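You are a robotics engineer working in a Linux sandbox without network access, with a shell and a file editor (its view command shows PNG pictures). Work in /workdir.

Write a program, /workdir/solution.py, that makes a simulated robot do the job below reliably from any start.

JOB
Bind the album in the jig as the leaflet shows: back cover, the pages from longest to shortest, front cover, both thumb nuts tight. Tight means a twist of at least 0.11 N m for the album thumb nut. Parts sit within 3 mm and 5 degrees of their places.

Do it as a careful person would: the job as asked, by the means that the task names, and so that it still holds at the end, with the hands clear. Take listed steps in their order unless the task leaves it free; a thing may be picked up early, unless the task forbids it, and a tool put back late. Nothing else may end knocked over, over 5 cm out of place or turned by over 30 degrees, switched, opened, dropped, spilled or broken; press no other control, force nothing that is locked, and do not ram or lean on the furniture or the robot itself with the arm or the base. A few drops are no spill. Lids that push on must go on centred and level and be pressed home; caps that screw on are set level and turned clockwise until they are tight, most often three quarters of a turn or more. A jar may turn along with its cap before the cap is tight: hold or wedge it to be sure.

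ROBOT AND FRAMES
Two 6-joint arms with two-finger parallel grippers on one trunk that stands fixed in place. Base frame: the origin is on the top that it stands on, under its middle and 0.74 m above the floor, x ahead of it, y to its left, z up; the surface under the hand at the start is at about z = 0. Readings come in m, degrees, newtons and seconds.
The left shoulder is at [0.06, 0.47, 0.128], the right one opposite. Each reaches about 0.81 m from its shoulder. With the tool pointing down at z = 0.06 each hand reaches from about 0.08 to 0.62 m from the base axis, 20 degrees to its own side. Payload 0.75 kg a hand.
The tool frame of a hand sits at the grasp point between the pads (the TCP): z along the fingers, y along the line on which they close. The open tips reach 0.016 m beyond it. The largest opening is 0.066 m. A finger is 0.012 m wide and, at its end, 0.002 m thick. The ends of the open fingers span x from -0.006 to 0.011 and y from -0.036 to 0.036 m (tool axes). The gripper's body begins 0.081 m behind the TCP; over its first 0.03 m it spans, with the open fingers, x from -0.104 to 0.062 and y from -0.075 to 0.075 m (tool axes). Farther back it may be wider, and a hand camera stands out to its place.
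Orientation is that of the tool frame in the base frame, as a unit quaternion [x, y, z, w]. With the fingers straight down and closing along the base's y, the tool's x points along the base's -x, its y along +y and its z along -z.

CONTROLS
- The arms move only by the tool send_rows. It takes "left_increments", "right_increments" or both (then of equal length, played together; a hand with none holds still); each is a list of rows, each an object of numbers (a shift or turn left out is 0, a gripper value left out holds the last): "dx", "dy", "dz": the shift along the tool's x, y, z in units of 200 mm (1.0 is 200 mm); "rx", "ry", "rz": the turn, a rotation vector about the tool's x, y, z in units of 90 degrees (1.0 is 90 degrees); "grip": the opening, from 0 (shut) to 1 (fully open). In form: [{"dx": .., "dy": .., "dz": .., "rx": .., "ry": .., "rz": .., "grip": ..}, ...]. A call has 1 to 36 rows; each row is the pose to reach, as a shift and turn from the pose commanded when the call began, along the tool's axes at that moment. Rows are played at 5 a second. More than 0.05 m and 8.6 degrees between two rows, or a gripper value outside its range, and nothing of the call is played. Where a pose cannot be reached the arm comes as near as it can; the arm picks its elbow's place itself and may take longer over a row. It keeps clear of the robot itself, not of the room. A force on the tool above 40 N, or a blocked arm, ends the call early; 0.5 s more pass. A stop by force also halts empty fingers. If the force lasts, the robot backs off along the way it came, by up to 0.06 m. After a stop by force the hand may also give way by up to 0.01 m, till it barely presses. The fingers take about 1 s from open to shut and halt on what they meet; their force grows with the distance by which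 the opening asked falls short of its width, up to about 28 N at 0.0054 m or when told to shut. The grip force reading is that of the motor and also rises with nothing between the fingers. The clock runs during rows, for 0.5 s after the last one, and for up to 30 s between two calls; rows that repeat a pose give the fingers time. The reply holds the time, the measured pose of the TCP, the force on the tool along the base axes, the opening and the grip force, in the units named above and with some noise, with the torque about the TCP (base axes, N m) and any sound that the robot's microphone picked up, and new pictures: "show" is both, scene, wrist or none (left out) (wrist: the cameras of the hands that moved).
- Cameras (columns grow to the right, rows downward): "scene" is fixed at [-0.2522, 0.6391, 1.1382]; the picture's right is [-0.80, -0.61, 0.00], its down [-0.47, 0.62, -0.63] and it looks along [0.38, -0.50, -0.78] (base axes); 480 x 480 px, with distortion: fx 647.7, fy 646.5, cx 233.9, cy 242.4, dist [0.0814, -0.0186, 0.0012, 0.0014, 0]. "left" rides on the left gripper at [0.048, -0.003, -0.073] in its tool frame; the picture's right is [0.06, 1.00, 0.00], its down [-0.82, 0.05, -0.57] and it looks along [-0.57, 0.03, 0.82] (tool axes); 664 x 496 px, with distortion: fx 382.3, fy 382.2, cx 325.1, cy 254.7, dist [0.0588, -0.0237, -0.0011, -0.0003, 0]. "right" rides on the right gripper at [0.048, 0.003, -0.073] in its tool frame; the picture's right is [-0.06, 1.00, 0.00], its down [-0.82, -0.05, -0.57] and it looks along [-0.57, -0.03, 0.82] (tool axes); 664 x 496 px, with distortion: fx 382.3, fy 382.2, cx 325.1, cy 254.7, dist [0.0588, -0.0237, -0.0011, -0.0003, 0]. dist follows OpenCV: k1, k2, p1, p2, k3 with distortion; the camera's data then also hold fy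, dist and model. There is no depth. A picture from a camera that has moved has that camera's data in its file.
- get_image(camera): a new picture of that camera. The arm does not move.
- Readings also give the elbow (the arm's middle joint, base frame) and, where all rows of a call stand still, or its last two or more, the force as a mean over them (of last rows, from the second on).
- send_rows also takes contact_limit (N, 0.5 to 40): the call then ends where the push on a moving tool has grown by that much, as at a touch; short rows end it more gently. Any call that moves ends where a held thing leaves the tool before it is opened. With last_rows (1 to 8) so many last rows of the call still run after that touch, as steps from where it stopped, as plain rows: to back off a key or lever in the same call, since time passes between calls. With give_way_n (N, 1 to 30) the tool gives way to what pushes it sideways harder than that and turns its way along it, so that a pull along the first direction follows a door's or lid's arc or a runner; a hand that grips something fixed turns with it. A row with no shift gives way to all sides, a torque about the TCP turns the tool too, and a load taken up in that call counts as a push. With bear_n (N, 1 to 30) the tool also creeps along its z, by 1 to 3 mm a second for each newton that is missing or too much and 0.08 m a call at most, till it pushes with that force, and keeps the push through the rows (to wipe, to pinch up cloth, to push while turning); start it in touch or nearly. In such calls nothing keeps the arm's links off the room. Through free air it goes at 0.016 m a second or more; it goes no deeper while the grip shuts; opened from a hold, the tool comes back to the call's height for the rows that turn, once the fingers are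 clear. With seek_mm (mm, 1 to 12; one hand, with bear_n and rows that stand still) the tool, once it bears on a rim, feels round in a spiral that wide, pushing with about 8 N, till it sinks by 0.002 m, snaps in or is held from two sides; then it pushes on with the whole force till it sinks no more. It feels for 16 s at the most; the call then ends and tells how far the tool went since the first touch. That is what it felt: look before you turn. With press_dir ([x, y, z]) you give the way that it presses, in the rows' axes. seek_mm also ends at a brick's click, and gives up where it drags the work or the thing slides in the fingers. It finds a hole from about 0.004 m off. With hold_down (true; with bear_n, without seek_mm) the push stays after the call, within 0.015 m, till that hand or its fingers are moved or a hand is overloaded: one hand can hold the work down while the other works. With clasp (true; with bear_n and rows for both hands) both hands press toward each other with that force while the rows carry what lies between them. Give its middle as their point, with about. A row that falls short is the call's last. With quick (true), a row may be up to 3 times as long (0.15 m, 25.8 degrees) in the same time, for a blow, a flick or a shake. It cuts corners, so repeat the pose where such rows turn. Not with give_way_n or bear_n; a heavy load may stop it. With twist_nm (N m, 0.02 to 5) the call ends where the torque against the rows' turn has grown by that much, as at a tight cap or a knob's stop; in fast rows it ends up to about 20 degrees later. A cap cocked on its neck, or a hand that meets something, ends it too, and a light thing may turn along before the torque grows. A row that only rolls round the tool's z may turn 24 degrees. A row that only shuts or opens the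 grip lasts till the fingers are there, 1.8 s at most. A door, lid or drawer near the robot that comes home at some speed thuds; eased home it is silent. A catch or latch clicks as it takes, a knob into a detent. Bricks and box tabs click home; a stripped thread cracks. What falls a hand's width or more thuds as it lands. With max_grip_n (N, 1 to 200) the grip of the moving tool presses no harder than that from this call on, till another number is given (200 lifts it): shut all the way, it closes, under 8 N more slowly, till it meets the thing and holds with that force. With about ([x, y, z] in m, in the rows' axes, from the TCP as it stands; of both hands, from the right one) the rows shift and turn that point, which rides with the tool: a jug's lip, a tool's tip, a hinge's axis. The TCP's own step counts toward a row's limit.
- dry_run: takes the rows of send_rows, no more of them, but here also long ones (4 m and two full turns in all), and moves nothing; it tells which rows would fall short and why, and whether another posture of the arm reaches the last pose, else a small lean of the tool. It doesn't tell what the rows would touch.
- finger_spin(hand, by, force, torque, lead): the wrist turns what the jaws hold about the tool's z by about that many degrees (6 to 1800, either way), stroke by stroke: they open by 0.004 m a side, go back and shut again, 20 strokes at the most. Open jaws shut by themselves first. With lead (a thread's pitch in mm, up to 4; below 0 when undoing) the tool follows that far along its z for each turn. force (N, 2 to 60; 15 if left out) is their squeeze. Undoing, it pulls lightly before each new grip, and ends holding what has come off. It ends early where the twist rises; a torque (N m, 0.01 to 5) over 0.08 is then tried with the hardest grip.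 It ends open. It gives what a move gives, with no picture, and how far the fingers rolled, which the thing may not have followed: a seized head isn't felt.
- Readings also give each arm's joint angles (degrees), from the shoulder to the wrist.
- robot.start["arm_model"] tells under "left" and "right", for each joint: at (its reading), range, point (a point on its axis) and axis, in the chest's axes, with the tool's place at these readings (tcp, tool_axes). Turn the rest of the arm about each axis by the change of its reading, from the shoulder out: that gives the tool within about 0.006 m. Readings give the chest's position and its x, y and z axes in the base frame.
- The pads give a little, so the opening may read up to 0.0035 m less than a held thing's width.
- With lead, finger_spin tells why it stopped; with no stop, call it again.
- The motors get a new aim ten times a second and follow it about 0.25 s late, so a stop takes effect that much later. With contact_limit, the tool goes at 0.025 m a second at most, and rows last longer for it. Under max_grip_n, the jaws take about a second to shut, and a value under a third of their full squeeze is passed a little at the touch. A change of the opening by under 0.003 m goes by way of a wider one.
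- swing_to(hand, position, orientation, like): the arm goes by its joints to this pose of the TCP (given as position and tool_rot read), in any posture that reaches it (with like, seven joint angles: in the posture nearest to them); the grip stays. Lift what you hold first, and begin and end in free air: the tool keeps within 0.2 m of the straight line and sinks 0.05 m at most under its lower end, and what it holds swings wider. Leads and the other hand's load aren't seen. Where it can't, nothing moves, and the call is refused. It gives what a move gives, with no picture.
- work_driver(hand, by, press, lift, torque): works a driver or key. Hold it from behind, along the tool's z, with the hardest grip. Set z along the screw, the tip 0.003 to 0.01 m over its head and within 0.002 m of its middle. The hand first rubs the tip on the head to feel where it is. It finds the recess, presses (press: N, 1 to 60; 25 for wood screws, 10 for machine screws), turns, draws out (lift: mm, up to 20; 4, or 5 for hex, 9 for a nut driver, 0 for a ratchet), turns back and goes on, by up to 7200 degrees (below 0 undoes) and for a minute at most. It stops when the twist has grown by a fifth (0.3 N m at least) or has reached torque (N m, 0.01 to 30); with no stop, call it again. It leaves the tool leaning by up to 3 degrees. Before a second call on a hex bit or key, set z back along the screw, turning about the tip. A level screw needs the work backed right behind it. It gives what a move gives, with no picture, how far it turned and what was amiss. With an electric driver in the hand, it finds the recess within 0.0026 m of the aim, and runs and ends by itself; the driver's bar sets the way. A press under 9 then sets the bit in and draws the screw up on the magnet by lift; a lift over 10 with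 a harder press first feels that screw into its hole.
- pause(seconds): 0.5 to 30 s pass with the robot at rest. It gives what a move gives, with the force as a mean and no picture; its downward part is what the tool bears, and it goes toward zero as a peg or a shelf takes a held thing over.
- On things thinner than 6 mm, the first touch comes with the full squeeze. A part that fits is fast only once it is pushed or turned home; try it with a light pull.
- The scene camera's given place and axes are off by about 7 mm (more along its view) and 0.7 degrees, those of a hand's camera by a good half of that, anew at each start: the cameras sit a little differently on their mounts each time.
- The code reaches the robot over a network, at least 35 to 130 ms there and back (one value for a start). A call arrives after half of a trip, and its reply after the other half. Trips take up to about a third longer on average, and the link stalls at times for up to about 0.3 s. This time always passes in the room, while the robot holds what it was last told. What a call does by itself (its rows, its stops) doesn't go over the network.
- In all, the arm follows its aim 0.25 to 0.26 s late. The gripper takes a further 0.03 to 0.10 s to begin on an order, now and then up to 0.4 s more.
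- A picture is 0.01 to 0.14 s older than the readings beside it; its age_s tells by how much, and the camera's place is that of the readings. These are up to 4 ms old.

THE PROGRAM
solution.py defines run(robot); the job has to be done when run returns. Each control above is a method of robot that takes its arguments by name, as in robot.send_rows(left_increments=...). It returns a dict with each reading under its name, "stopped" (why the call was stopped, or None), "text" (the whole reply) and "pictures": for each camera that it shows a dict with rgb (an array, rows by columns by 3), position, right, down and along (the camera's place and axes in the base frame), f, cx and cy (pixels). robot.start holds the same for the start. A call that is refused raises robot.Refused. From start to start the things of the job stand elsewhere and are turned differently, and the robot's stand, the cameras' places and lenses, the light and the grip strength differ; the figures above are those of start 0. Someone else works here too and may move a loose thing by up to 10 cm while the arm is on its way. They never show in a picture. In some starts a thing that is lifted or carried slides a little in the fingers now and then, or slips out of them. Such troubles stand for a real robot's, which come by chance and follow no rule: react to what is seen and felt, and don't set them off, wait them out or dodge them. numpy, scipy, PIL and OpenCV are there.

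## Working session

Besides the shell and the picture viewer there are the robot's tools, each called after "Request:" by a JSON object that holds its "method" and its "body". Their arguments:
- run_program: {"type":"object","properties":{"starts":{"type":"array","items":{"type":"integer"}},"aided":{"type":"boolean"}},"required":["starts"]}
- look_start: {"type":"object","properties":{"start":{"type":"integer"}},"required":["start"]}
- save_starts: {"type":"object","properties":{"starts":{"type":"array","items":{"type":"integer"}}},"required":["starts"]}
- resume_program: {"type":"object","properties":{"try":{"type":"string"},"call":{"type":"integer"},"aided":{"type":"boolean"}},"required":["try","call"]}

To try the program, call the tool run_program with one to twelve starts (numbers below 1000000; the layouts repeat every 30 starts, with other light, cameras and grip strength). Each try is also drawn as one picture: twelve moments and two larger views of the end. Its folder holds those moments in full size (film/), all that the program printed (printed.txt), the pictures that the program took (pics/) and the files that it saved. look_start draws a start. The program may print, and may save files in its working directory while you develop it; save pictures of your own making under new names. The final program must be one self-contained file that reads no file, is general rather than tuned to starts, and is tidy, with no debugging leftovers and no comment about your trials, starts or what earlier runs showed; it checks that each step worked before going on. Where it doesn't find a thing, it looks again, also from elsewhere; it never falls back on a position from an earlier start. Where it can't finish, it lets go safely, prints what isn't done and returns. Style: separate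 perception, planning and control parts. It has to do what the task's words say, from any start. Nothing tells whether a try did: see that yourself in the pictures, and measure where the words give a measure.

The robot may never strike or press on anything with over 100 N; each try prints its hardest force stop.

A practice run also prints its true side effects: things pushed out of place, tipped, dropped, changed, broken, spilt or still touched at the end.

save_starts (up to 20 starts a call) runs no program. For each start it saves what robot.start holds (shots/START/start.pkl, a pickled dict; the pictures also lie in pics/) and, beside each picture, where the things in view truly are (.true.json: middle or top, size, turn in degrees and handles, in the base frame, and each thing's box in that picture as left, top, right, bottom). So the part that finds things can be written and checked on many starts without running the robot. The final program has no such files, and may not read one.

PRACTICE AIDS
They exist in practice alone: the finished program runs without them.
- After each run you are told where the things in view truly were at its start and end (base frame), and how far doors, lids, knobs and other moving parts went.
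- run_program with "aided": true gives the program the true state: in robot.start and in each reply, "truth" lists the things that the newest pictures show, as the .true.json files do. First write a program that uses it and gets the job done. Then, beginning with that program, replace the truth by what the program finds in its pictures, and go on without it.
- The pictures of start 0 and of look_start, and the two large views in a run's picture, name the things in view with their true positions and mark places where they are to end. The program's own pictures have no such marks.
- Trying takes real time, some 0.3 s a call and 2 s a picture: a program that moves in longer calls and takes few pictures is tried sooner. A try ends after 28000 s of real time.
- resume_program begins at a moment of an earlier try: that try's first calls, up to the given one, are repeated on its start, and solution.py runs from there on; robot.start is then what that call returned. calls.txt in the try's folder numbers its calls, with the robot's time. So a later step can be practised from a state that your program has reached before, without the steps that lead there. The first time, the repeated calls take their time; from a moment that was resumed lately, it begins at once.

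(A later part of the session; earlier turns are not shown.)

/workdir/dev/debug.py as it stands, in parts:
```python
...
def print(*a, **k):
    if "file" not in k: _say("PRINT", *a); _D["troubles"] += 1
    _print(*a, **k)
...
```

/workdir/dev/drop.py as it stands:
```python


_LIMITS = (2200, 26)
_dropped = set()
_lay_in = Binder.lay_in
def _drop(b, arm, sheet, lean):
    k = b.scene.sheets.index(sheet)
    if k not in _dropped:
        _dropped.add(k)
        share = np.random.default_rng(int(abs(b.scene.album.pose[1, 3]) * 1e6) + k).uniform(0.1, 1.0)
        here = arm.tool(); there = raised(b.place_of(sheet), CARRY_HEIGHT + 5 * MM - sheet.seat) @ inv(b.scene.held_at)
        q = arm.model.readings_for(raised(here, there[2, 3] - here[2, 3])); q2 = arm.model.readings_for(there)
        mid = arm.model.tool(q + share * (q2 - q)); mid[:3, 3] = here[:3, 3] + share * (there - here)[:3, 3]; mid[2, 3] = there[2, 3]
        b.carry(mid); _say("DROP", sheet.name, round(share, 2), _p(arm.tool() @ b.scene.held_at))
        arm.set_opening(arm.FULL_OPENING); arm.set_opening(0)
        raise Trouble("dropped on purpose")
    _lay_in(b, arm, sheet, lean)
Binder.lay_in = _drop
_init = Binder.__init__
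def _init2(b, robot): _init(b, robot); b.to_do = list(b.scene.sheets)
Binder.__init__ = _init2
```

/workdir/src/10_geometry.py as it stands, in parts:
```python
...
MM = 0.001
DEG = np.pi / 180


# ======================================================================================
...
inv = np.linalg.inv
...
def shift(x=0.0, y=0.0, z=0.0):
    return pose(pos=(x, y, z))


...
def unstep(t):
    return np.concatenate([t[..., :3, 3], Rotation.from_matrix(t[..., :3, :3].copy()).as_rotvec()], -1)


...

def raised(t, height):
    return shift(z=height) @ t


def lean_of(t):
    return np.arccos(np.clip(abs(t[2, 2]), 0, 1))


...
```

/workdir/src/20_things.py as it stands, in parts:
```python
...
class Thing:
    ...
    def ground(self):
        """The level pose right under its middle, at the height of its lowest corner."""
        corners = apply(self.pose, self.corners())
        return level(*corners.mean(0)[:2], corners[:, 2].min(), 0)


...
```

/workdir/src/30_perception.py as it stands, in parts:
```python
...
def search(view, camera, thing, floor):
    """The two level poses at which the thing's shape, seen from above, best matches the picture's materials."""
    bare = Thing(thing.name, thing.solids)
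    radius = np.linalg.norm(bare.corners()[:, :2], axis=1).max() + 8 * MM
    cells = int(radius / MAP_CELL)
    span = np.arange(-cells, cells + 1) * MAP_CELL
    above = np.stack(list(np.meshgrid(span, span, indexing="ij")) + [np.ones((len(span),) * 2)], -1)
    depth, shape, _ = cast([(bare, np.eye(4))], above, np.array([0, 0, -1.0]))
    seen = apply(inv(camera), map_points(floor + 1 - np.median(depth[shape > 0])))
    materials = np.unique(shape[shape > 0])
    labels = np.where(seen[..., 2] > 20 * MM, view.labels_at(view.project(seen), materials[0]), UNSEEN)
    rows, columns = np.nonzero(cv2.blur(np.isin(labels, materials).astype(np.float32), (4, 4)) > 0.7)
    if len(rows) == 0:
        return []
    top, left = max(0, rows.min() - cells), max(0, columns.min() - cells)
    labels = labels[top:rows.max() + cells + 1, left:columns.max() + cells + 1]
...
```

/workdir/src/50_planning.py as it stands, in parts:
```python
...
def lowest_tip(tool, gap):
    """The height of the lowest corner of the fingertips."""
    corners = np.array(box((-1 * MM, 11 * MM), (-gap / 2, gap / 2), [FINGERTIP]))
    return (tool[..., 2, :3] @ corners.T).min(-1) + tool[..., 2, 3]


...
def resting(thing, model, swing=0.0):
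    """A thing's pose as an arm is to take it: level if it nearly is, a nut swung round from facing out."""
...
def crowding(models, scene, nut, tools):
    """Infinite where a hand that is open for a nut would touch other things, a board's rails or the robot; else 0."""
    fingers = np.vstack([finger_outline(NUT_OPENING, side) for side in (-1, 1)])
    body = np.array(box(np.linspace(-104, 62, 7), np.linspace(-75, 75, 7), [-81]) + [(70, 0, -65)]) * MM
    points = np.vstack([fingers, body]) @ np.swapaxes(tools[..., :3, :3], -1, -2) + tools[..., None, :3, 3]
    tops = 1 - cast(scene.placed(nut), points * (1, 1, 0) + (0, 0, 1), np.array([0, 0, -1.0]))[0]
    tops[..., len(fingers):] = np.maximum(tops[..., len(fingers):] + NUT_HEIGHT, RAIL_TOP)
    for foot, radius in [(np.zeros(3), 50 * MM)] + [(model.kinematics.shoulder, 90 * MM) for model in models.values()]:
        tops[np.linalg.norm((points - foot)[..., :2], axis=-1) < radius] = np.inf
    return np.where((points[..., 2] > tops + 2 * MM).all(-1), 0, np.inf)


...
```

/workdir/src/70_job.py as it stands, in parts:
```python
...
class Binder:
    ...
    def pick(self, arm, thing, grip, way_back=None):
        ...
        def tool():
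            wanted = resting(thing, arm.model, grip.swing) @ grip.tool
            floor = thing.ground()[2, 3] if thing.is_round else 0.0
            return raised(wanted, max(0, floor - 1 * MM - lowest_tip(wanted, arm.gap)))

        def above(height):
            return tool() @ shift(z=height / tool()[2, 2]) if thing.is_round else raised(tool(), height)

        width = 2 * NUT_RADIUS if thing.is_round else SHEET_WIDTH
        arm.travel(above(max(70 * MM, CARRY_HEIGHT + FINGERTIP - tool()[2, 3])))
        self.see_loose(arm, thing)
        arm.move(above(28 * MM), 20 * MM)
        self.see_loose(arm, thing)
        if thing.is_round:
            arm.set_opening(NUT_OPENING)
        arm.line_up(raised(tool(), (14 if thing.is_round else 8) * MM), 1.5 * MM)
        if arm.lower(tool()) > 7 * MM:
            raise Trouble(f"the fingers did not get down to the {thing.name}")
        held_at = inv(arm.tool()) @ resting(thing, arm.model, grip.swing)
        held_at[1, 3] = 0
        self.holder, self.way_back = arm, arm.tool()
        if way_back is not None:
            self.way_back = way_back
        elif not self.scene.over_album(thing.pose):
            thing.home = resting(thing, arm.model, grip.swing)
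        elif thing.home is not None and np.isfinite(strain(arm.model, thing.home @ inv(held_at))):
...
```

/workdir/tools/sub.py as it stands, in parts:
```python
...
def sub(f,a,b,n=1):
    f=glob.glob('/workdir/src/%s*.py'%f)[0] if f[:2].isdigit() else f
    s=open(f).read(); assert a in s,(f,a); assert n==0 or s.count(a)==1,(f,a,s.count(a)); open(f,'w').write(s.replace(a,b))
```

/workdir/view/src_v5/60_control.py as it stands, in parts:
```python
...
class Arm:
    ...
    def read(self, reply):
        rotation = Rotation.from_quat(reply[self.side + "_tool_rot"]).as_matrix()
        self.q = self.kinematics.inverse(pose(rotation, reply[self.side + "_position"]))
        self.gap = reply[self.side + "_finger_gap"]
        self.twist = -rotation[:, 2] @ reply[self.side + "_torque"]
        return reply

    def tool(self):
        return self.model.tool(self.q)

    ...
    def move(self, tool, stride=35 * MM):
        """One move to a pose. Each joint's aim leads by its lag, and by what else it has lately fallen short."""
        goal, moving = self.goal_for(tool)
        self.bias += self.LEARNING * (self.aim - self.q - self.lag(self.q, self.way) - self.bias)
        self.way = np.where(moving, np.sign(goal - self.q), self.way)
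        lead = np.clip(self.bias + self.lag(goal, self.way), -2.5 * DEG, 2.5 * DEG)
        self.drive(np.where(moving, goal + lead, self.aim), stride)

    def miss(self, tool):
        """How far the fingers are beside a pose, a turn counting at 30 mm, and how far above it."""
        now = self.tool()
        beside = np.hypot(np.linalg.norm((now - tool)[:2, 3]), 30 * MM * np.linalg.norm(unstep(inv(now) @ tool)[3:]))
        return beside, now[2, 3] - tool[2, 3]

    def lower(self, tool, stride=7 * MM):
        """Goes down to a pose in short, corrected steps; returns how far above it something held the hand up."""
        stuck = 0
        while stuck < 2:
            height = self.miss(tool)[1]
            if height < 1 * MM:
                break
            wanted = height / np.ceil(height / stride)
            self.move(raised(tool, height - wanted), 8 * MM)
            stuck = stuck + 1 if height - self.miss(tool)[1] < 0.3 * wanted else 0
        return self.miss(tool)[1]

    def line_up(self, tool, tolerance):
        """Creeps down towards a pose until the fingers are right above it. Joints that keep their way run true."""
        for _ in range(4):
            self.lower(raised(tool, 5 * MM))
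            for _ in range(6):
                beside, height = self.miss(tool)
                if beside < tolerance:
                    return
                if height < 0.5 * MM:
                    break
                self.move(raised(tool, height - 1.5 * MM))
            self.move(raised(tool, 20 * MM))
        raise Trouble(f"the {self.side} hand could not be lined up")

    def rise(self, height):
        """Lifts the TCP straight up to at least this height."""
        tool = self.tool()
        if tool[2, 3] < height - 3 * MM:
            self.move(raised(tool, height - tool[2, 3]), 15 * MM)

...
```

View /workdir/view/m.png

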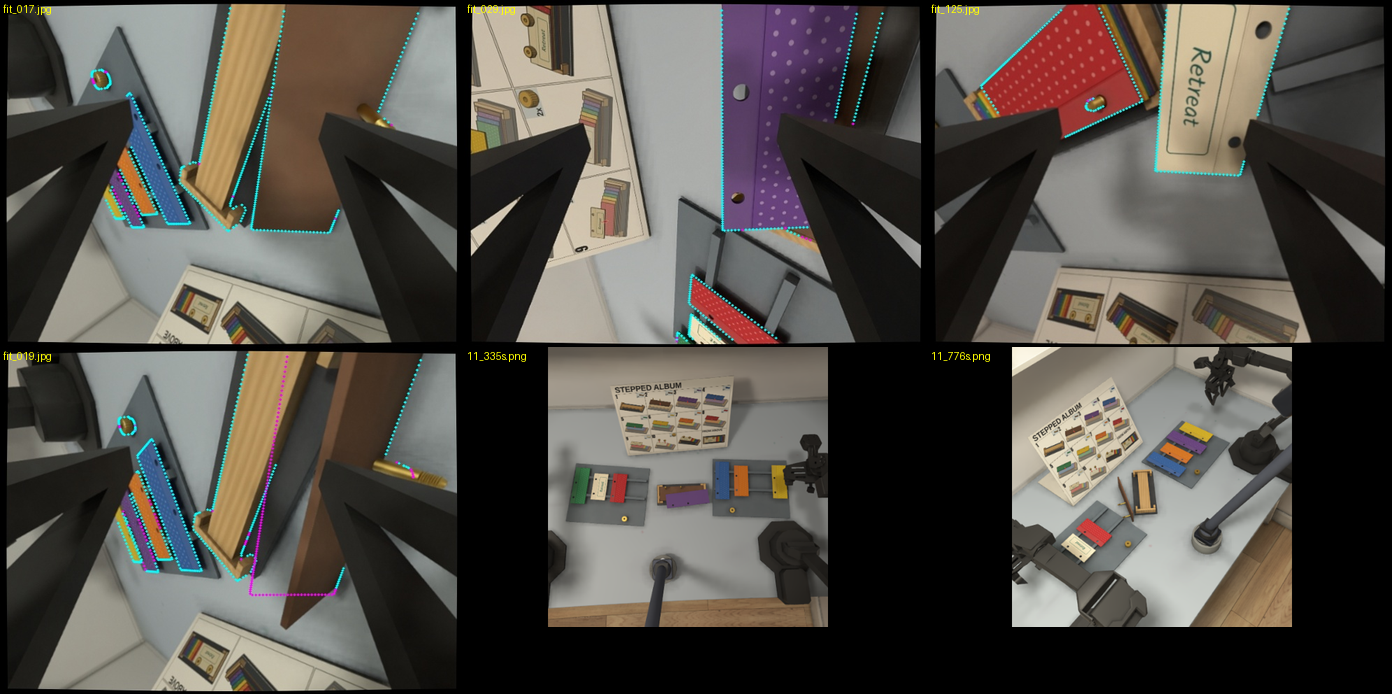

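```bash
cd /workdir && python3 - <<'EOF'
exec(open('/workdir/tools/sub.py').read())
sub('10','DEG = np.pi / 180\n','DEG = np.pi / 180\nUP = np.array([0, 0, 1.0])\n')
sub('10','''def raised(t, height):
    return shift(z=height) @ t''','''def raised(t, height, up=UP):
    return shift(*height * up) @ t''')
sub('60','''    def miss(self, tool):
        """How far the fingers are beside a pose, a turn counting at 30 mm, and how far above it."""
        now = self.tool()
        beside = np.hypot(np.linalg.norm((now - tool)[:2, 3]), 30 * MM * np.linalg.norm(unstep(inv(now) @ tool)[3:]))
        return beside, now[2, 3] - tool[2, 3]

    def lower(self, tool, stride=7 * MM):
''','''    def miss(self, tool, up):
        """How far the fingers are beside a pose, a turn counting at 30 mm, and how far above it."""
        now = self.tool()
        off = (now - tool)[:3, 3]
        return np.linalg.norm(np.r_[np.cross(off, up), 30 * MM * unstep(inv(now) @ tool)[3:]]), off @ up

    def lower(self, tool, stride=7 * MM, up=UP):
''')
s=open('src/60_control.py').read()
a=s.index('    def lower('); z=s.index('    def rise(')
t=s[a:z].replace('self.miss(tool)','self.miss(tool, up)').replace('height - wanted)','height - wanted, up)').replace('def line_up(self, tool, tolerance)','def line_up(self, tool, tolerance, up=UP)').replace('self.lower(raised(tool, 5 * MM))','self.lower(raised(tool, 5 * MM, up), up=up)').replace('height - 1.5 * MM))','height - 1.5 * MM, up))').replace('raised(tool, 20 * MM)','raised(tool, 20 * MM, up)')
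open('src/60_control.py','w').write(s[:a]+t+s[z:]); print(t)
sub('70','''            floor = thing.ground()[2, 3] if thing.is_round else 0.0
            return raised(wanted, max(0, floor - 1 * MM - lowest_tip(wanted, arm.gap)))

        def above(height):
            return tool() @ shift(z=height / tool()[2, 2]) if thing.is_round else raised(tool(), height)
''','''            floor = thing.ground()[2, 3] if thing.is_round or lean_of(thing.pose) > 10 * DEG else 0.0
            return raised(wanted, max(0, floor - 1 * MM - lowest_tip(wanted, arm.gap)))

        def up():
            return -tool()[:3, 2] if thing.is_round else resting(thing, arm.model)[:3, 2]

        def above(height):
            return raised(tool(), height / up()[2], up())
''')
sub('70','''        arm.line_up(raised(tool(), (14 if thing.is_round else 8) * MM), 1.5 * MM)
        if arm.lower(tool()) > 7 * MM:
''','''        arm.line_up(above((14 if thing.is_round else 8) * MM), 1.5 * MM, up())
        if arm.lower(tool(), up=up()) > 7 * MM:
            arm.move(above(28 * MM), 15 * MM)
''')
sub('50','''points * (1, 1, 0) + (0, 0, 1), np.array([0, 0, -1.0]))[0]''','''points * (1, 1, 0) + UP, -UP)[0]''')
sub('30','above, np.array([0, 0, -1.0]))','above, -UP)')
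EOF
./build.sh dev/drop.py
```

```text
    def lower(self, tool, stride=7 * MM, up=UP):
        """Goes down to a pose in short, corrected steps; returns how far above it something held the hand up."""
        stuck = 0
        while stuck < 2:
            height = self.miss(tool, up)[1]
            if height < 1 * MM:
                break
            wanted = height / np.ceil(height / stride)
            self.move(raised(tool, height - wanted, up), 8 * MM)
            stuck = stuck + 1 if height - self.miss(tool, up)[1] < 0.3 * wanted else 0
        return self.miss(tool, up)[1]

    def line_up(self, tool, tolerance, up=UP):
        """Creeps down towards a pose until the fingers are right above it. Joints that keep their way run true."""
        for _ in range(4):
            self.lower(raised(tool, 5 * MM, up), up=up)
            for _ in range(6):
                beside, height = self.miss(tool, up)
                if beside < tolerance:
                    return
                if height < 0.5 * MM:
                    break
                self.move(raised(tool, height - 1.5 * MM, up))
            self.move(raised(tool, 20 * MM, up))
        raise Trouble(f"the {self.side} hand could not be lined up")


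1979 solution.py
```

Request:
{"method": "run_program", "body": {"starts": [0,19,27,29]}}

```text
start 0: the program ran to its end; ended at 1093 s after 730 calls; force stops 0; side effects: none; picture: runs/038_start0/film.png
truly, at the start (base frame, m): binding jig middle [0.299, -0.035, 0.013], turned 132.0 degrees; album back cover middle [0.321, 0.14, 0.034], turned -1.0 degrees; album page middle [0.318, -0.347, 0.018], turned 2.0 degrees; album page middle [0.313, -0.195, 0.018], turned 2.0 degrees; album page middle [0.323, 0.368, 0.018], turned -1.0 degrees; album page middle [0.321, -0.423, 0.018], turned 2.0 degrees; album page middle [0.316, -0.271, 0.018], turned 2.0 degrees; album page middle [0.322, 0.216, 0.018], turned -1.0 degrees; album front cover middle [0.322, 0.292, 0.018], turned -1.0 degrees; album thumb nut middle [0.199, 0.179, 0.013], turned -91.0 degrees; album thumb nut middle [0.192, -0.237, 0.013], turned -88.0 degrees; first album board middle [0.297, 0.254, 0.008], turned -91.0 degrees; album leaflet middle [0.564, -0.035, 0.133], turned -90.0 degrees; second album board middle [0.292, -0.31, 0.008], turned -88.0 degrees
truly, at the end (base frame, m): binding jig middle [0.304, -0.031, 0.013], turned 135.0 degrees; album back cover middle [0.304, -0.031, 0.04], turned -45.0 degrees; album page middle [0.302, -0.028, 0.028], turned -43.0 degrees; album page middle [0.299, -0.025, 0.031], turned -43.0 degrees; album page middle [0.294, -0.021, 0.034], turned -43.0 degrees; album page middle [0.291, -0.017, 0.037], turned -45.0 degrees; album page middle [0.287, -0.015, 0.04], turned -45.0 degrees; album page middle [0.283, -0.011, 0.043], turned -45.0 degrees; album front cover middle [0.28, -0.008, 0.046], turned -45.0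 degrees; album thumb nut middle [0.199, 0.179, 0.013], turned -91.0 degrees; album thumb nut middle [0.194, -0.235, 0.013], turned -88.0 degrees; second album board middle [0.294, -0.308, 0.008], turned -88.0 degrees; first album board middle [0.297, 0.255, 0.008], turned -91.0 degrees
dropped on purpose
dropped on purpose
dropped on purpose
dropped on purpose
dropped on purpose
the fingers did not close on the yellow page
the fingers did not get down to the yellow page
the fingers did not get down to the yellow page
the fingers did not close on the yellow page
dropped on purpose
dropped on purpose
dropped on purpose

start 19: the program ran to its end; ended at 1014 s after 687 calls; force stops 0; side effects: none; picture: runs/038_start19/film.png
truly, at the start (base frame, m): binding jig middle [0.285, -0.08, 0.013], turned -90.0 degrees; album back cover middle [0.31, 0.097, 0.034], turned -6.0 degrees; album page middle [0.324, -0.398, 0.018], turned -4.0 degrees; album page middle [0.334, -0.246, 0.018], turned -4.0 degrees; album page middle [0.335, 0.323, 0.018], turned -6.0 degrees; album page middle [0.319, -0.473, 0.018], turned -4.0 degrees; album page middle [0.329, -0.322, 0.018], turned -4.0 degrees; album page middle [0.318, 0.172, 0.018], turned -6.0 degrees; album front cover middle [0.326, 0.248, 0.018], turned -6.0 degrees; album thumb nut middle [0.193, 0.148, 0.013], turned -96.0 degrees; album thumb nut middle [0.21, -0.276, 0.013], turned -94.0 degrees; second album board middle [0.302, -0.358, 0.008], turned -94.0 degrees; album leaflet middle [0.567, -0.065, 0.133], turned -87.0 degrees; first album board middle [0.297, 0.213, 0.008], turned -96.0 degrees
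truly, at the end (base frame, m): binding jig middle [0.285, -0.08, 0.013], turned -90.0 degrees; album back cover middle [0.286, -0.08, 0.04], turned -90.0 degrees; album page middle [0.286, -0.076, 0.028], turned -90.0 degrees; album page middle [0.285, -0.071, 0.031], turned -90.0 degrees; album page middle [0.286, -0.066, 0.034], turned -90.0 degrees; album page middle [0.286, -0.061, 0.037], turned -90.0 degrees; album page middle [0.286, -0.057, 0.04], turned -90.0 degrees; album page middle [0.286, -0.051, 0.043], turned -90.0 degrees; album front cover middle [0.285, -0.046, 0.046], turned -90.0 degrees; album thumb nut middle [0.193, 0.148, 0.013], turned -96.0 degrees; album thumb nut middle [0.211, -0.275, 0.013], turned -94.0 degrees; second album board middle [0.304, -0.357, 0.008], turned -94.0 degrees; first album board middle [0.298, 0.213, 0.008], turned -96.0 degrees
dropped on purpose
dropped on purpose
the right arm stopped: stopped in row 6 (right hand): the held thing left the tool; the commanded pose is now the measured one
dropped on purpose
dropped on purpose
dropped on purpose
dropped on purpose
dropped on purpose

start 27: the program ran to its end; ended at 1091 s after 737 calls; force stops 0; side effects: none; picture: runs/038_start27/film.png
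truly, at the start (base frame, m): binding jig middle [0.285, -0.03, 0.013], turned -90.0 degrees; album back cover middle [0.299, 0.147, 0.034], turned -6.0 degrees; album page middle [0.331, -0.37, 0.018], turned -4.0 degrees; album page middle [0.342, -0.218, 0.018], turned -4.0 degrees; album page middle [0.322, 0.373, 0.018], turned -6.0 degrees; album page middle [0.325, -0.445, 0.018], turned -4.0 degrees; album page middle [0.336, -0.294, 0.018], turned -4.0 degrees; album page middle [0.307, 0.222, 0.018], turned -6.0 degrees; album front cover middle [0.315, 0.298, 0.018], turned -6.0 degrees; album thumb nut middle [0.182, 0.197, 0.013], turned -96.0 degrees; album thumb nut middle [0.232, -0.261, 0.013], turned -15.0 degrees; first album board middle [0.286, 0.263, 0.008], turned -96.0 degrees; album leaflet middle [0.575, -0.014, 0.133], turned -93.0 degrees; second album board middle [0.309, -0.33, 0.008], turned -94.0 degrees
truly, at the end (base frame, m): binding jig middle [0.285, -0.03, 0.013], turned -90.0 degrees; album back cover middle [0.285, -0.029, 0.04], turned -90.0 degrees; album page middle [0.286, -0.025, 0.028], turned -90.0 degrees; album page middle [0.285, -0.02, 0.031], turned -90.0 degrees; album page middle [0.286, -0.014, 0.034], turned -90.0 degrees; album page middle [0.286, -0.009, 0.037], turned -90.0 degrees; album page middle [0.286, -0.005, 0.04], turned -90.0 degrees; album page middle [0.286, 0.0, 0.043], turned -90.0 degrees; album front cover middle [0.285, 0.004, 0.046], turned -90.0 degrees; album thumb nut middle [0.182, 0.197, 0.013], turned -96.0 degrees; album thumb nut middle [0.232, -0.261, 0.013], turned -15.0 degrees; second album board middle [0.308, -0.33, 0.008], turned -94.0 degrees; first album board middle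 [0.286, 0.263, 0.008], turned -96.0 degrees
dropped on purpose
dropped on purpose
dropped on purpose
dropped on purpose
dropped on purpose
dropped on purpose
dropped on purpose
dropped on purpose

start 29: the program ran to its end; ended at 644 s after 383 calls; force stops 0; side effects: none; picture: runs/038_start29/film.png
truly, at the start (base frame, m): binding jig middle [0.232, -0.043, 0.013], turned -27.0 degrees; album back cover middle [0.28, 0.101, 0.034], turned 2.0 degrees; album page middle [0.289, -0.4, 0.018], turned -6.0 degrees; album page middle [0.306, -0.249, 0.018], turned -6.0 degrees; album page middle [0.27, 0.329, 0.018], turned 2.0 degrees; album page middle [0.28, -0.476, 0.018], turned -6.0 degrees; album page middle [0.297, -0.324, 0.018], turned -6.0 degrees; album page middle [0.277, 0.177, 0.018], turned 2.0 degrees; album front cover middle [0.273, 0.253, 0.018], turned 2.0 degrees; album thumb nut middle [0.157, 0.134, 0.013], turned -88.0 degrees; album thumb nut middle [0.18, -0.273, 0.013], turned -96.0 degrees; album leaflet middle [0.527, -0.071, 0.133], turned -90.0 degrees; second album board middle [0.268, -0.359, 0.008], turned -96.0 degrees; first album board middle [0.25, 0.214, 0.008], turned -88.0 degrees
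truly, at the end (base frame, m): binding jig middle [0.219, -0.078, 0.013], turned -24.0 degrees; album back cover middle [0.236, -0.043, 0.037], turned -24.0 degrees; album page middle [0.228, -0.051, 0.038], turned -24.0 degrees; album page middle [0.259, -0.011, 0.011], turned -24.0 degrees; album page middle [0.27, 0.329, 0.018], turned 2.0 degrees; album page middle [0.28, -0.476, 0.018], turned -6.0 degrees; album page middle [0.297, -0.324, 0.018], turned -6.0 degrees; album page middle [0.277, 0.177, 0.018], turned 2.0 degrees; album front cover middle [0.273, 0.253, 0.018], turned 2.0 degrees; album thumb nut middle [0.157, 0.134, 0.013], turned -88.0 degrees; album thumb nut middle [0.18, -0.273, 0.013], turned -96.0 degrees; second album board middle [0.268, -0.359, 0.008], turned -96.0 degrees; first album board middle [0.25, 0.214, 0.008], turned -88.0 degrees
dropped on purpose
dropped on purpose
dropped on purpose
the fingers did not get down to the blue page
the fingers did not get down to the blue page
the fingers did not close on the blue page
the fingers did not get down to the blue page
the fingers did not close on the blue page
the blue page is not found
not done: blue page, green page, yellow page, orange page, red page, front cover
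```

```bash
cd /workdir; ls; wc -l src/*.py; cat build.sh; ls runs | tail -30
```

```text
__pycache__
build.sh
dev
pics
runs
shots
solution.py
src
start0
tools
view
  134 src/10_geometry.py
  124 src/20_things.py
  387 src/30_perception.py
   93 src/40_calibration.py
  235 src/45_scene.py
  245 src/50_planning.py
  223 src/60_control.py
  407 src/70_job.py
 1848 total
#!/bin/bash
# build.sh [final] | [resume RUN CALL] [extra files]
cd /workdir
if [ "$1" = final ]; then cat src/*.py > solution.py
elif [ "$1" = resume ]; then
  python3 -c "import base64,zlib;print('\n_CALL=$3\n_STATE=%r'%base64.b64encode(zlib.compress(open('runs/$2/state_%04d.pkl'%$3,'rb').read())))" > view/state.py
  shift 3; cat src/*.py view/state.py "$@" dev/debug.py > solution.py
else cat src/*.py "$@" dev/debug.py > solution.py; fi
python3 -m py_compile solution.py && wc -l solution.py
032_start70
032_start78
032_start86
033_start71
033_start72
033_start73
033_start74
033_start75
033_start76
033_start77
033_start80
033_start81
033_start82
033_start83
033_start84
034_start81
035_start26
035_start3
035_start81
036_start26
036_start3
036_start85
037_start0
037_start19
037_start27
037_start28
038_start0
038_start19
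038_start27
038_start29
```

```bash
cd /workdir; cat src/10_geometry.py src/20_things.py
```

```text
from functools import partial
from itertools import product

import cv2
import numpy as np
from scipy.optimize import least_squares
from scipy.spatial import ConvexHull
from scipy.spatial.transform import Rotation

MM = 0.001
DEG = np.pi / 180
UP = np.array([0, 0, 1.0])


# ======================================================================================
# Geometry: poses are 4 x 4 matrices (or stacks of them), in metres and radians
# ======================================================================================

inv = np.linalg.inv


def pose(rot=np.eye(3), pos=(0, 0, 0)):
    t = np.zeros(np.broadcast_shapes(np.shape(rot)[:-2], np.shape(pos)[:-1]) + (4, 4))
    t[..., :3, :3], t[..., :3, 3], t[..., 3, 3] = rot, pos, 1
    return t


def shift(x=0.0, y=0.0, z=0.0):
    return pose(pos=(x, y, z))


def turn(axis, angle):
    i, j = {"x": (1, 2), "y": (2, 0), "z": (0, 1)}[axis]
    t = np.zeros(np.shape(angle) + (4, 4)) + np.eye(4)
    t[..., i, i] = t[..., j, j] = np.cos(angle)
    t[..., j, i], t[..., i, j] = np.sin(angle), -np.sin(angle)
    return t


def level(x, y, z, heading):
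    return shift(x, y, z) @ turn("z", heading)


def step(v):
    """The pose that is shifted by v[:3] and turned by the rotation vector v[3:]."""
    v = np.array(v, float)
    return pose(Rotation.from_rotvec(v[..., 3:]).as_matrix(), v[..., :3])


def unstep(t):
    return np.concatenate([t[..., :3, 3], Rotation.from_matrix(t[..., :3, :3].copy()).as_rotvec()], -1)


def apply(t, points):
    return np.asarray(points, float) @ t[:3, :3].T + t[:3, 3]


def unit(v):
    return v / (np.linalg.norm(v, axis=-1, keepdims=True) + 1e-12)


def heading_of(t):
    return np.arctan2(t[1, 0], t[0, 0])


def flat(t, z=0.0):
    """The level pose at this height, right under or over a pose."""
    return level(*t[:2, 3], z, heading_of(t))


def raised(t, height, up=UP):
    return shift(*height * up) @ t


def lean_of(t):
    return np.arccos(np.clip(abs(t[2, 2]), 0, 1))


def is_upright(t):
    return t[2, 2] > np.cos(45 * DEG)


def distance(a, b):
    return np.linalg.norm(a[:3, 3] - b[:3, 3])


def spread(xy, z, tilt, yaw):
    """Standard deviations of a pose, given in millimetres and degrees."""
    return np.array([xy * MM, xy * MM, z * MM, tilt * DEG, tilt * DEG, yaw * DEG])


def hand_pose(x, y, z, heading, pitch=0.0):
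    """Fingers down, the camera facing along the heading; a pitch swings the fingers that way."""
    return level(x, y, z, heading) @ turn("y", np.pi - pitch)


class Kinematics:
    """Closed-form model of one arm, with the link lengths and joint senses of its arm_model."""

    JOINTS = [0, 1, 3, 4, 5, 6]

    def __init__(self, model, chest):
        at = np.array(model["at"])[self.JOINTS] * DEG
        points = np.array(model["point"])[self.JOINTS] + chest
        axes = np.array(model["axis"])[self.JOINTS]
        tcp = np.array(model["tcp"]) + chest
        for k in range(6):
            back = shift(*points[k]) @ step(np.r_[0, 0, 0, -at[k] * unit(axes[k])]) @ shift(*-points[k])
            points[k + 1:], tcp = apply(back, points[k + 1:]), apply(back, tcp)
            axes[k + 1:] = axes[k + 1:] @ back[:3, :3].T
        self.sense = np.sign(axes[range(6), [2, 1, 1, 2, 1, 2]])
        self.limits = np.array(model["range"])[self.JOINTS].T * DEG
        self.shoulder = points[1]
        self.upper = np.hypot(*(points[2] - points[1])[[0, 2]])
        self.crook = np.arctan2(*(points[2] - points[1])[[0, 2]])
        self.fore = np.linalg.norm(points[4] - points[2])
        self.hand = np.linalg.norm(tcp - points[4])

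    def forward(self, q):
        a = (q * self.sense).T
        return (shift(*self.shoulder) @ turn("z", a[0]) @ turn("y", a[1] + self.crook) @ shift(z=self.upper)
                @ turn("y", a[2] - self.crook) @ shift(z=self.fore)
                @ turn("z", a[3]) @ turn("y", a[4]) @ turn("z", a[5]) @ shift(z=self.hand))

    def inverse(self, t):
        """The elbow-up joint angles of a pose; beyond the arm's length, those of the stretched arm."""
        x, y, z = np.moveaxis(t[..., :3, 3] - self.hand * t[..., :3, 2] - self.shoulder, -1, 0)
        stretch = (x ** 2 + y ** 2 + z ** 2 - self.upper ** 2 - self.fore ** 2) / (2 * self.upper * self.fore)
        swing, bend = np.arctan2(y, x), np.arccos(np.clip(stretch, -1, 1))
        lift = (np.arctan2(np.hypot(x, y), z) - self.crook
                - np.arctan2(self.fore * np.sin(bend), self.upper + self.fore * np.cos(bend)))
        r = np.moveaxis(turn("y", -lift - bend - self.crook) @ turn("z", -swing) @ t, (-2, -1), (0, 1))
        wrist = [np.arctan2(r[1, 2], r[0, 2]), np.arccos(np.clip(r[2, 2], -1, 1)), np.arctan2(r[2, 1], -r[2, 0])]
        return np.stack([swing, lift, bend + self.crook] + wrist, -1) * self.sense


# ======================================================================================
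# The things of the job. Each has its origin in the middle of its underside.
# ======================================================================================

SHEETS = [("back cover", "brown", 176 * MM), ("purple page", "purple", 168 * MM), ("blue page", "blue", 158 * MM),
          ("green page", "green", 148 * MM), ("yellow page", "gold", 138 * MM), ("orange page", "orange", 128 * MM),
          ("red page", "red", 118 * MM), ("front cover", "cream", 108 * MM)]
SHEET_WIDTH, PAGE_THICKNESS, BACK_THICKNESS = 56 * MM, 3 * MM, 4.5 * MM
HOLES_FROM_END, HOLES_FROM_MIDDLE, HOLE_RADIUS = (24 * MM, 84 * MM), 19 * MM, 3.85 * MM
POST_RADIUS, THREAD_START, POST_TOP, THREAD_PITCH = 3 * MM, 23 * MM, 35 * MM, 1 * MM
NUT_RADIUS, NUT_HEIGHT, NUT_FACE, NUT_BORE = 10.6 * MM, 14 * MM, 10.05 * MM, 3.26 * MM
COLLAR_RADIUS, COLLAR_HEIGHT = 8 * MM, 4 * MM
BED_WIDTH, BED_TOP, RAIL_TOP, BOARD_TOP = 38 * MM, 22.2 * MM, 16 * MM, 6 * MM


class Solid:
    """A convex body of one material, or of None where it mirrors what is around it."""

    def __init__(self, material, points):
        self.material, self.points = material, np.array(points, float)
        self.planes = np.unique(ConvexHull(self.points).equations.round(9), axis=0)

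    def moved(self, t):
        return Solid(self.material, apply(t, self.points))

    def hit(self, origins, directions):
        """How far along each ray the body begins; infinite where the ray misses it."""
        slope = directions @ self.planes[:, :3].T
        height = origins @ self.planes[:, :3].T + self.planes[:, 3]
        along = -height / np.where(slope == 0, 1e-12, slope)
        enter = np.where(slope < 0, along, -np.inf).max(-1)
        leave = np.where(slope >= 0, along, np.inf).min(-1)
        return np.where((enter < leave) & (enter > 0), enter, np.inf)


def box(xs, ys, zs):
    return [(x, y, z) for x in xs for y in ys for z in zs]


def circle(x, y, z, radius, count=32):
    angles = np.arange(count) * 2 * np.pi / count
    return np.c_[x + radius * np.cos(angles), y + radius * np.sin(angles), np.full(count, z)]


class Thing:
    """Some solids. While they are found they have a landmark; else their pose is only where they were last.

    Home is where it was last picked up, other than from the album.
    Holes are (x, y, z, radius) in its top or underside; a negative radius stands for the rim of a round face.
    The seat is the height at which it lies in the finished album. Once it is the album's top, it
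    carries the rest of the album under it, and the posts (x, y) are where they come through it."""

    def __init__(self, name, solids, holes=(), seat=0.0, is_round=False):
        self.name, self.solids, self.holes = name, list(solids), list(holes)
        self.seat, self.is_round = seat, is_round
        self.under, self.posts = [], np.zeros((0, 2))
        self.landmark, self.last_pose, self.home = None, None, None

    @property
    def pose(self):
        return self.landmark.pose if self.landmark else self.last_pose

    def lose(self):
        self.landmark, self.last_pose = None, self.pose

    def corners(self):
        return np.vstack([solid.points for solid in self.solids + self.under])

    def ground(self):
        """The level pose right under its middle, at the height of its lowest corner."""
        corners = apply(self.pose, self.corners())
        return level(*corners.mean(0)[:2], corners[:, 2].min(), 0)


def binding_points(sheet):
    """The middles (x, y) of a sheet's two holes or posts, the one near its flush end first."""
    return np.array([(sheet.solids[0].points[:, 0].min() + x, HOLES_FROM_MIDDLE) for x in HOLES_FROM_END])


def make_post():
    foot, thread, neck = (circle(0, 0, z, POST_RADIUS, 16) for z in (BACK_THICKNESS, THREAD_START, POST_TOP - 3 * MM))
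    tip = circle(0, 0, POST_TOP, POST_RADIUS / 2, 16)
    return Thing("post", [Solid(None, np.vstack([foot, thread])), Solid("gold", np.vstack([thread, neck, tip]))])


def make_sheet(number, name, material, length):
    thickness = PAGE_THICKNESS if number else BACK_THICKNESS
    plate = box((-length / 2, length / 2), (-SHEET_WIDTH / 2, SHEET_WIDTH / 2), (0, thickness))
    sheet = Thing(name, [Solid(material, plate)], seat=BED_TOP + BACK_THICKNESS + number * PAGE_THICKNESS - thickness)
    if number:
        sheet.holes = [(x, y, thickness, HOLE_RADIUS) for x, y in binding_points(sheet)]
    else:
        sheet.posts = binding_points(sheet)
        sheet.solids += [solid.moved(shift(x, y)) for x, y in sheet.posts for solid in make_post().solids]
    return sheet


def make_nut(name):
    def brass(*rings):
        return Solid("gold", np.vstack([circle(0, 0, z, radius) for z, radius in rings]))

    head = brass((COLLAR_HEIGHT, NUT_RADIUS), (NUT_HEIGHT - 1 * MM, NUT_RADIUS), (NUT_HEIGHT, NUT_FACE))
    collar = brass((0, COLLAR_RADIUS), (NUT_HEIGHT / 2, COLLAR_RADIUS))
    rims = [(NUT_HEIGHT, NUT_BORE), (NUT_HEIGHT, -NUT_FACE), (0, NUT_BORE), (0, -COLLAR_RADIUS)]
    seat = BED_TOP + BACK_THICKNESS + (len(SHEETS) - 1) * PAGE_THICKNESS
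    return Thing(name, [head, collar], [(0, 0, z, radius) for z, radius in rims], seat, is_round=True)


def make_jig():
    def wood(*boxes):
        return Solid("wood", np.vstack([box(*spans) for spans in boxes]) * MM)

    solids = [wood([(-88, 88), (-BED_WIDTH / 2 / MM, BED_WIDTH / 2 / MM), (10.2, BED_TOP / MM)])]
    for e in (-1, 1):
        solids.append(wood([(89.1 * e, 97.2 * e), (-36.1, 36.1), (10.2, 25.9)],
                           [(90.2 * e, 97.2 * e), (-36.1, 36.1), [27]]))
        for s in (-1, 1):
            solids.append(wood([(76.4 * e, 89.1 * e), (28.9 * s, 36.1 * s), (10.2, 25.9)],
                               [(76.4 * e, 89.1 * e), (30 * s, 36.1 * s), [27]]))
    jig = Thing("jig", solids)
    jig.under = [Solid("grey", np.array(box((-100, 100), (-42, 42), (0, 10))) * MM)]
    return jig
```

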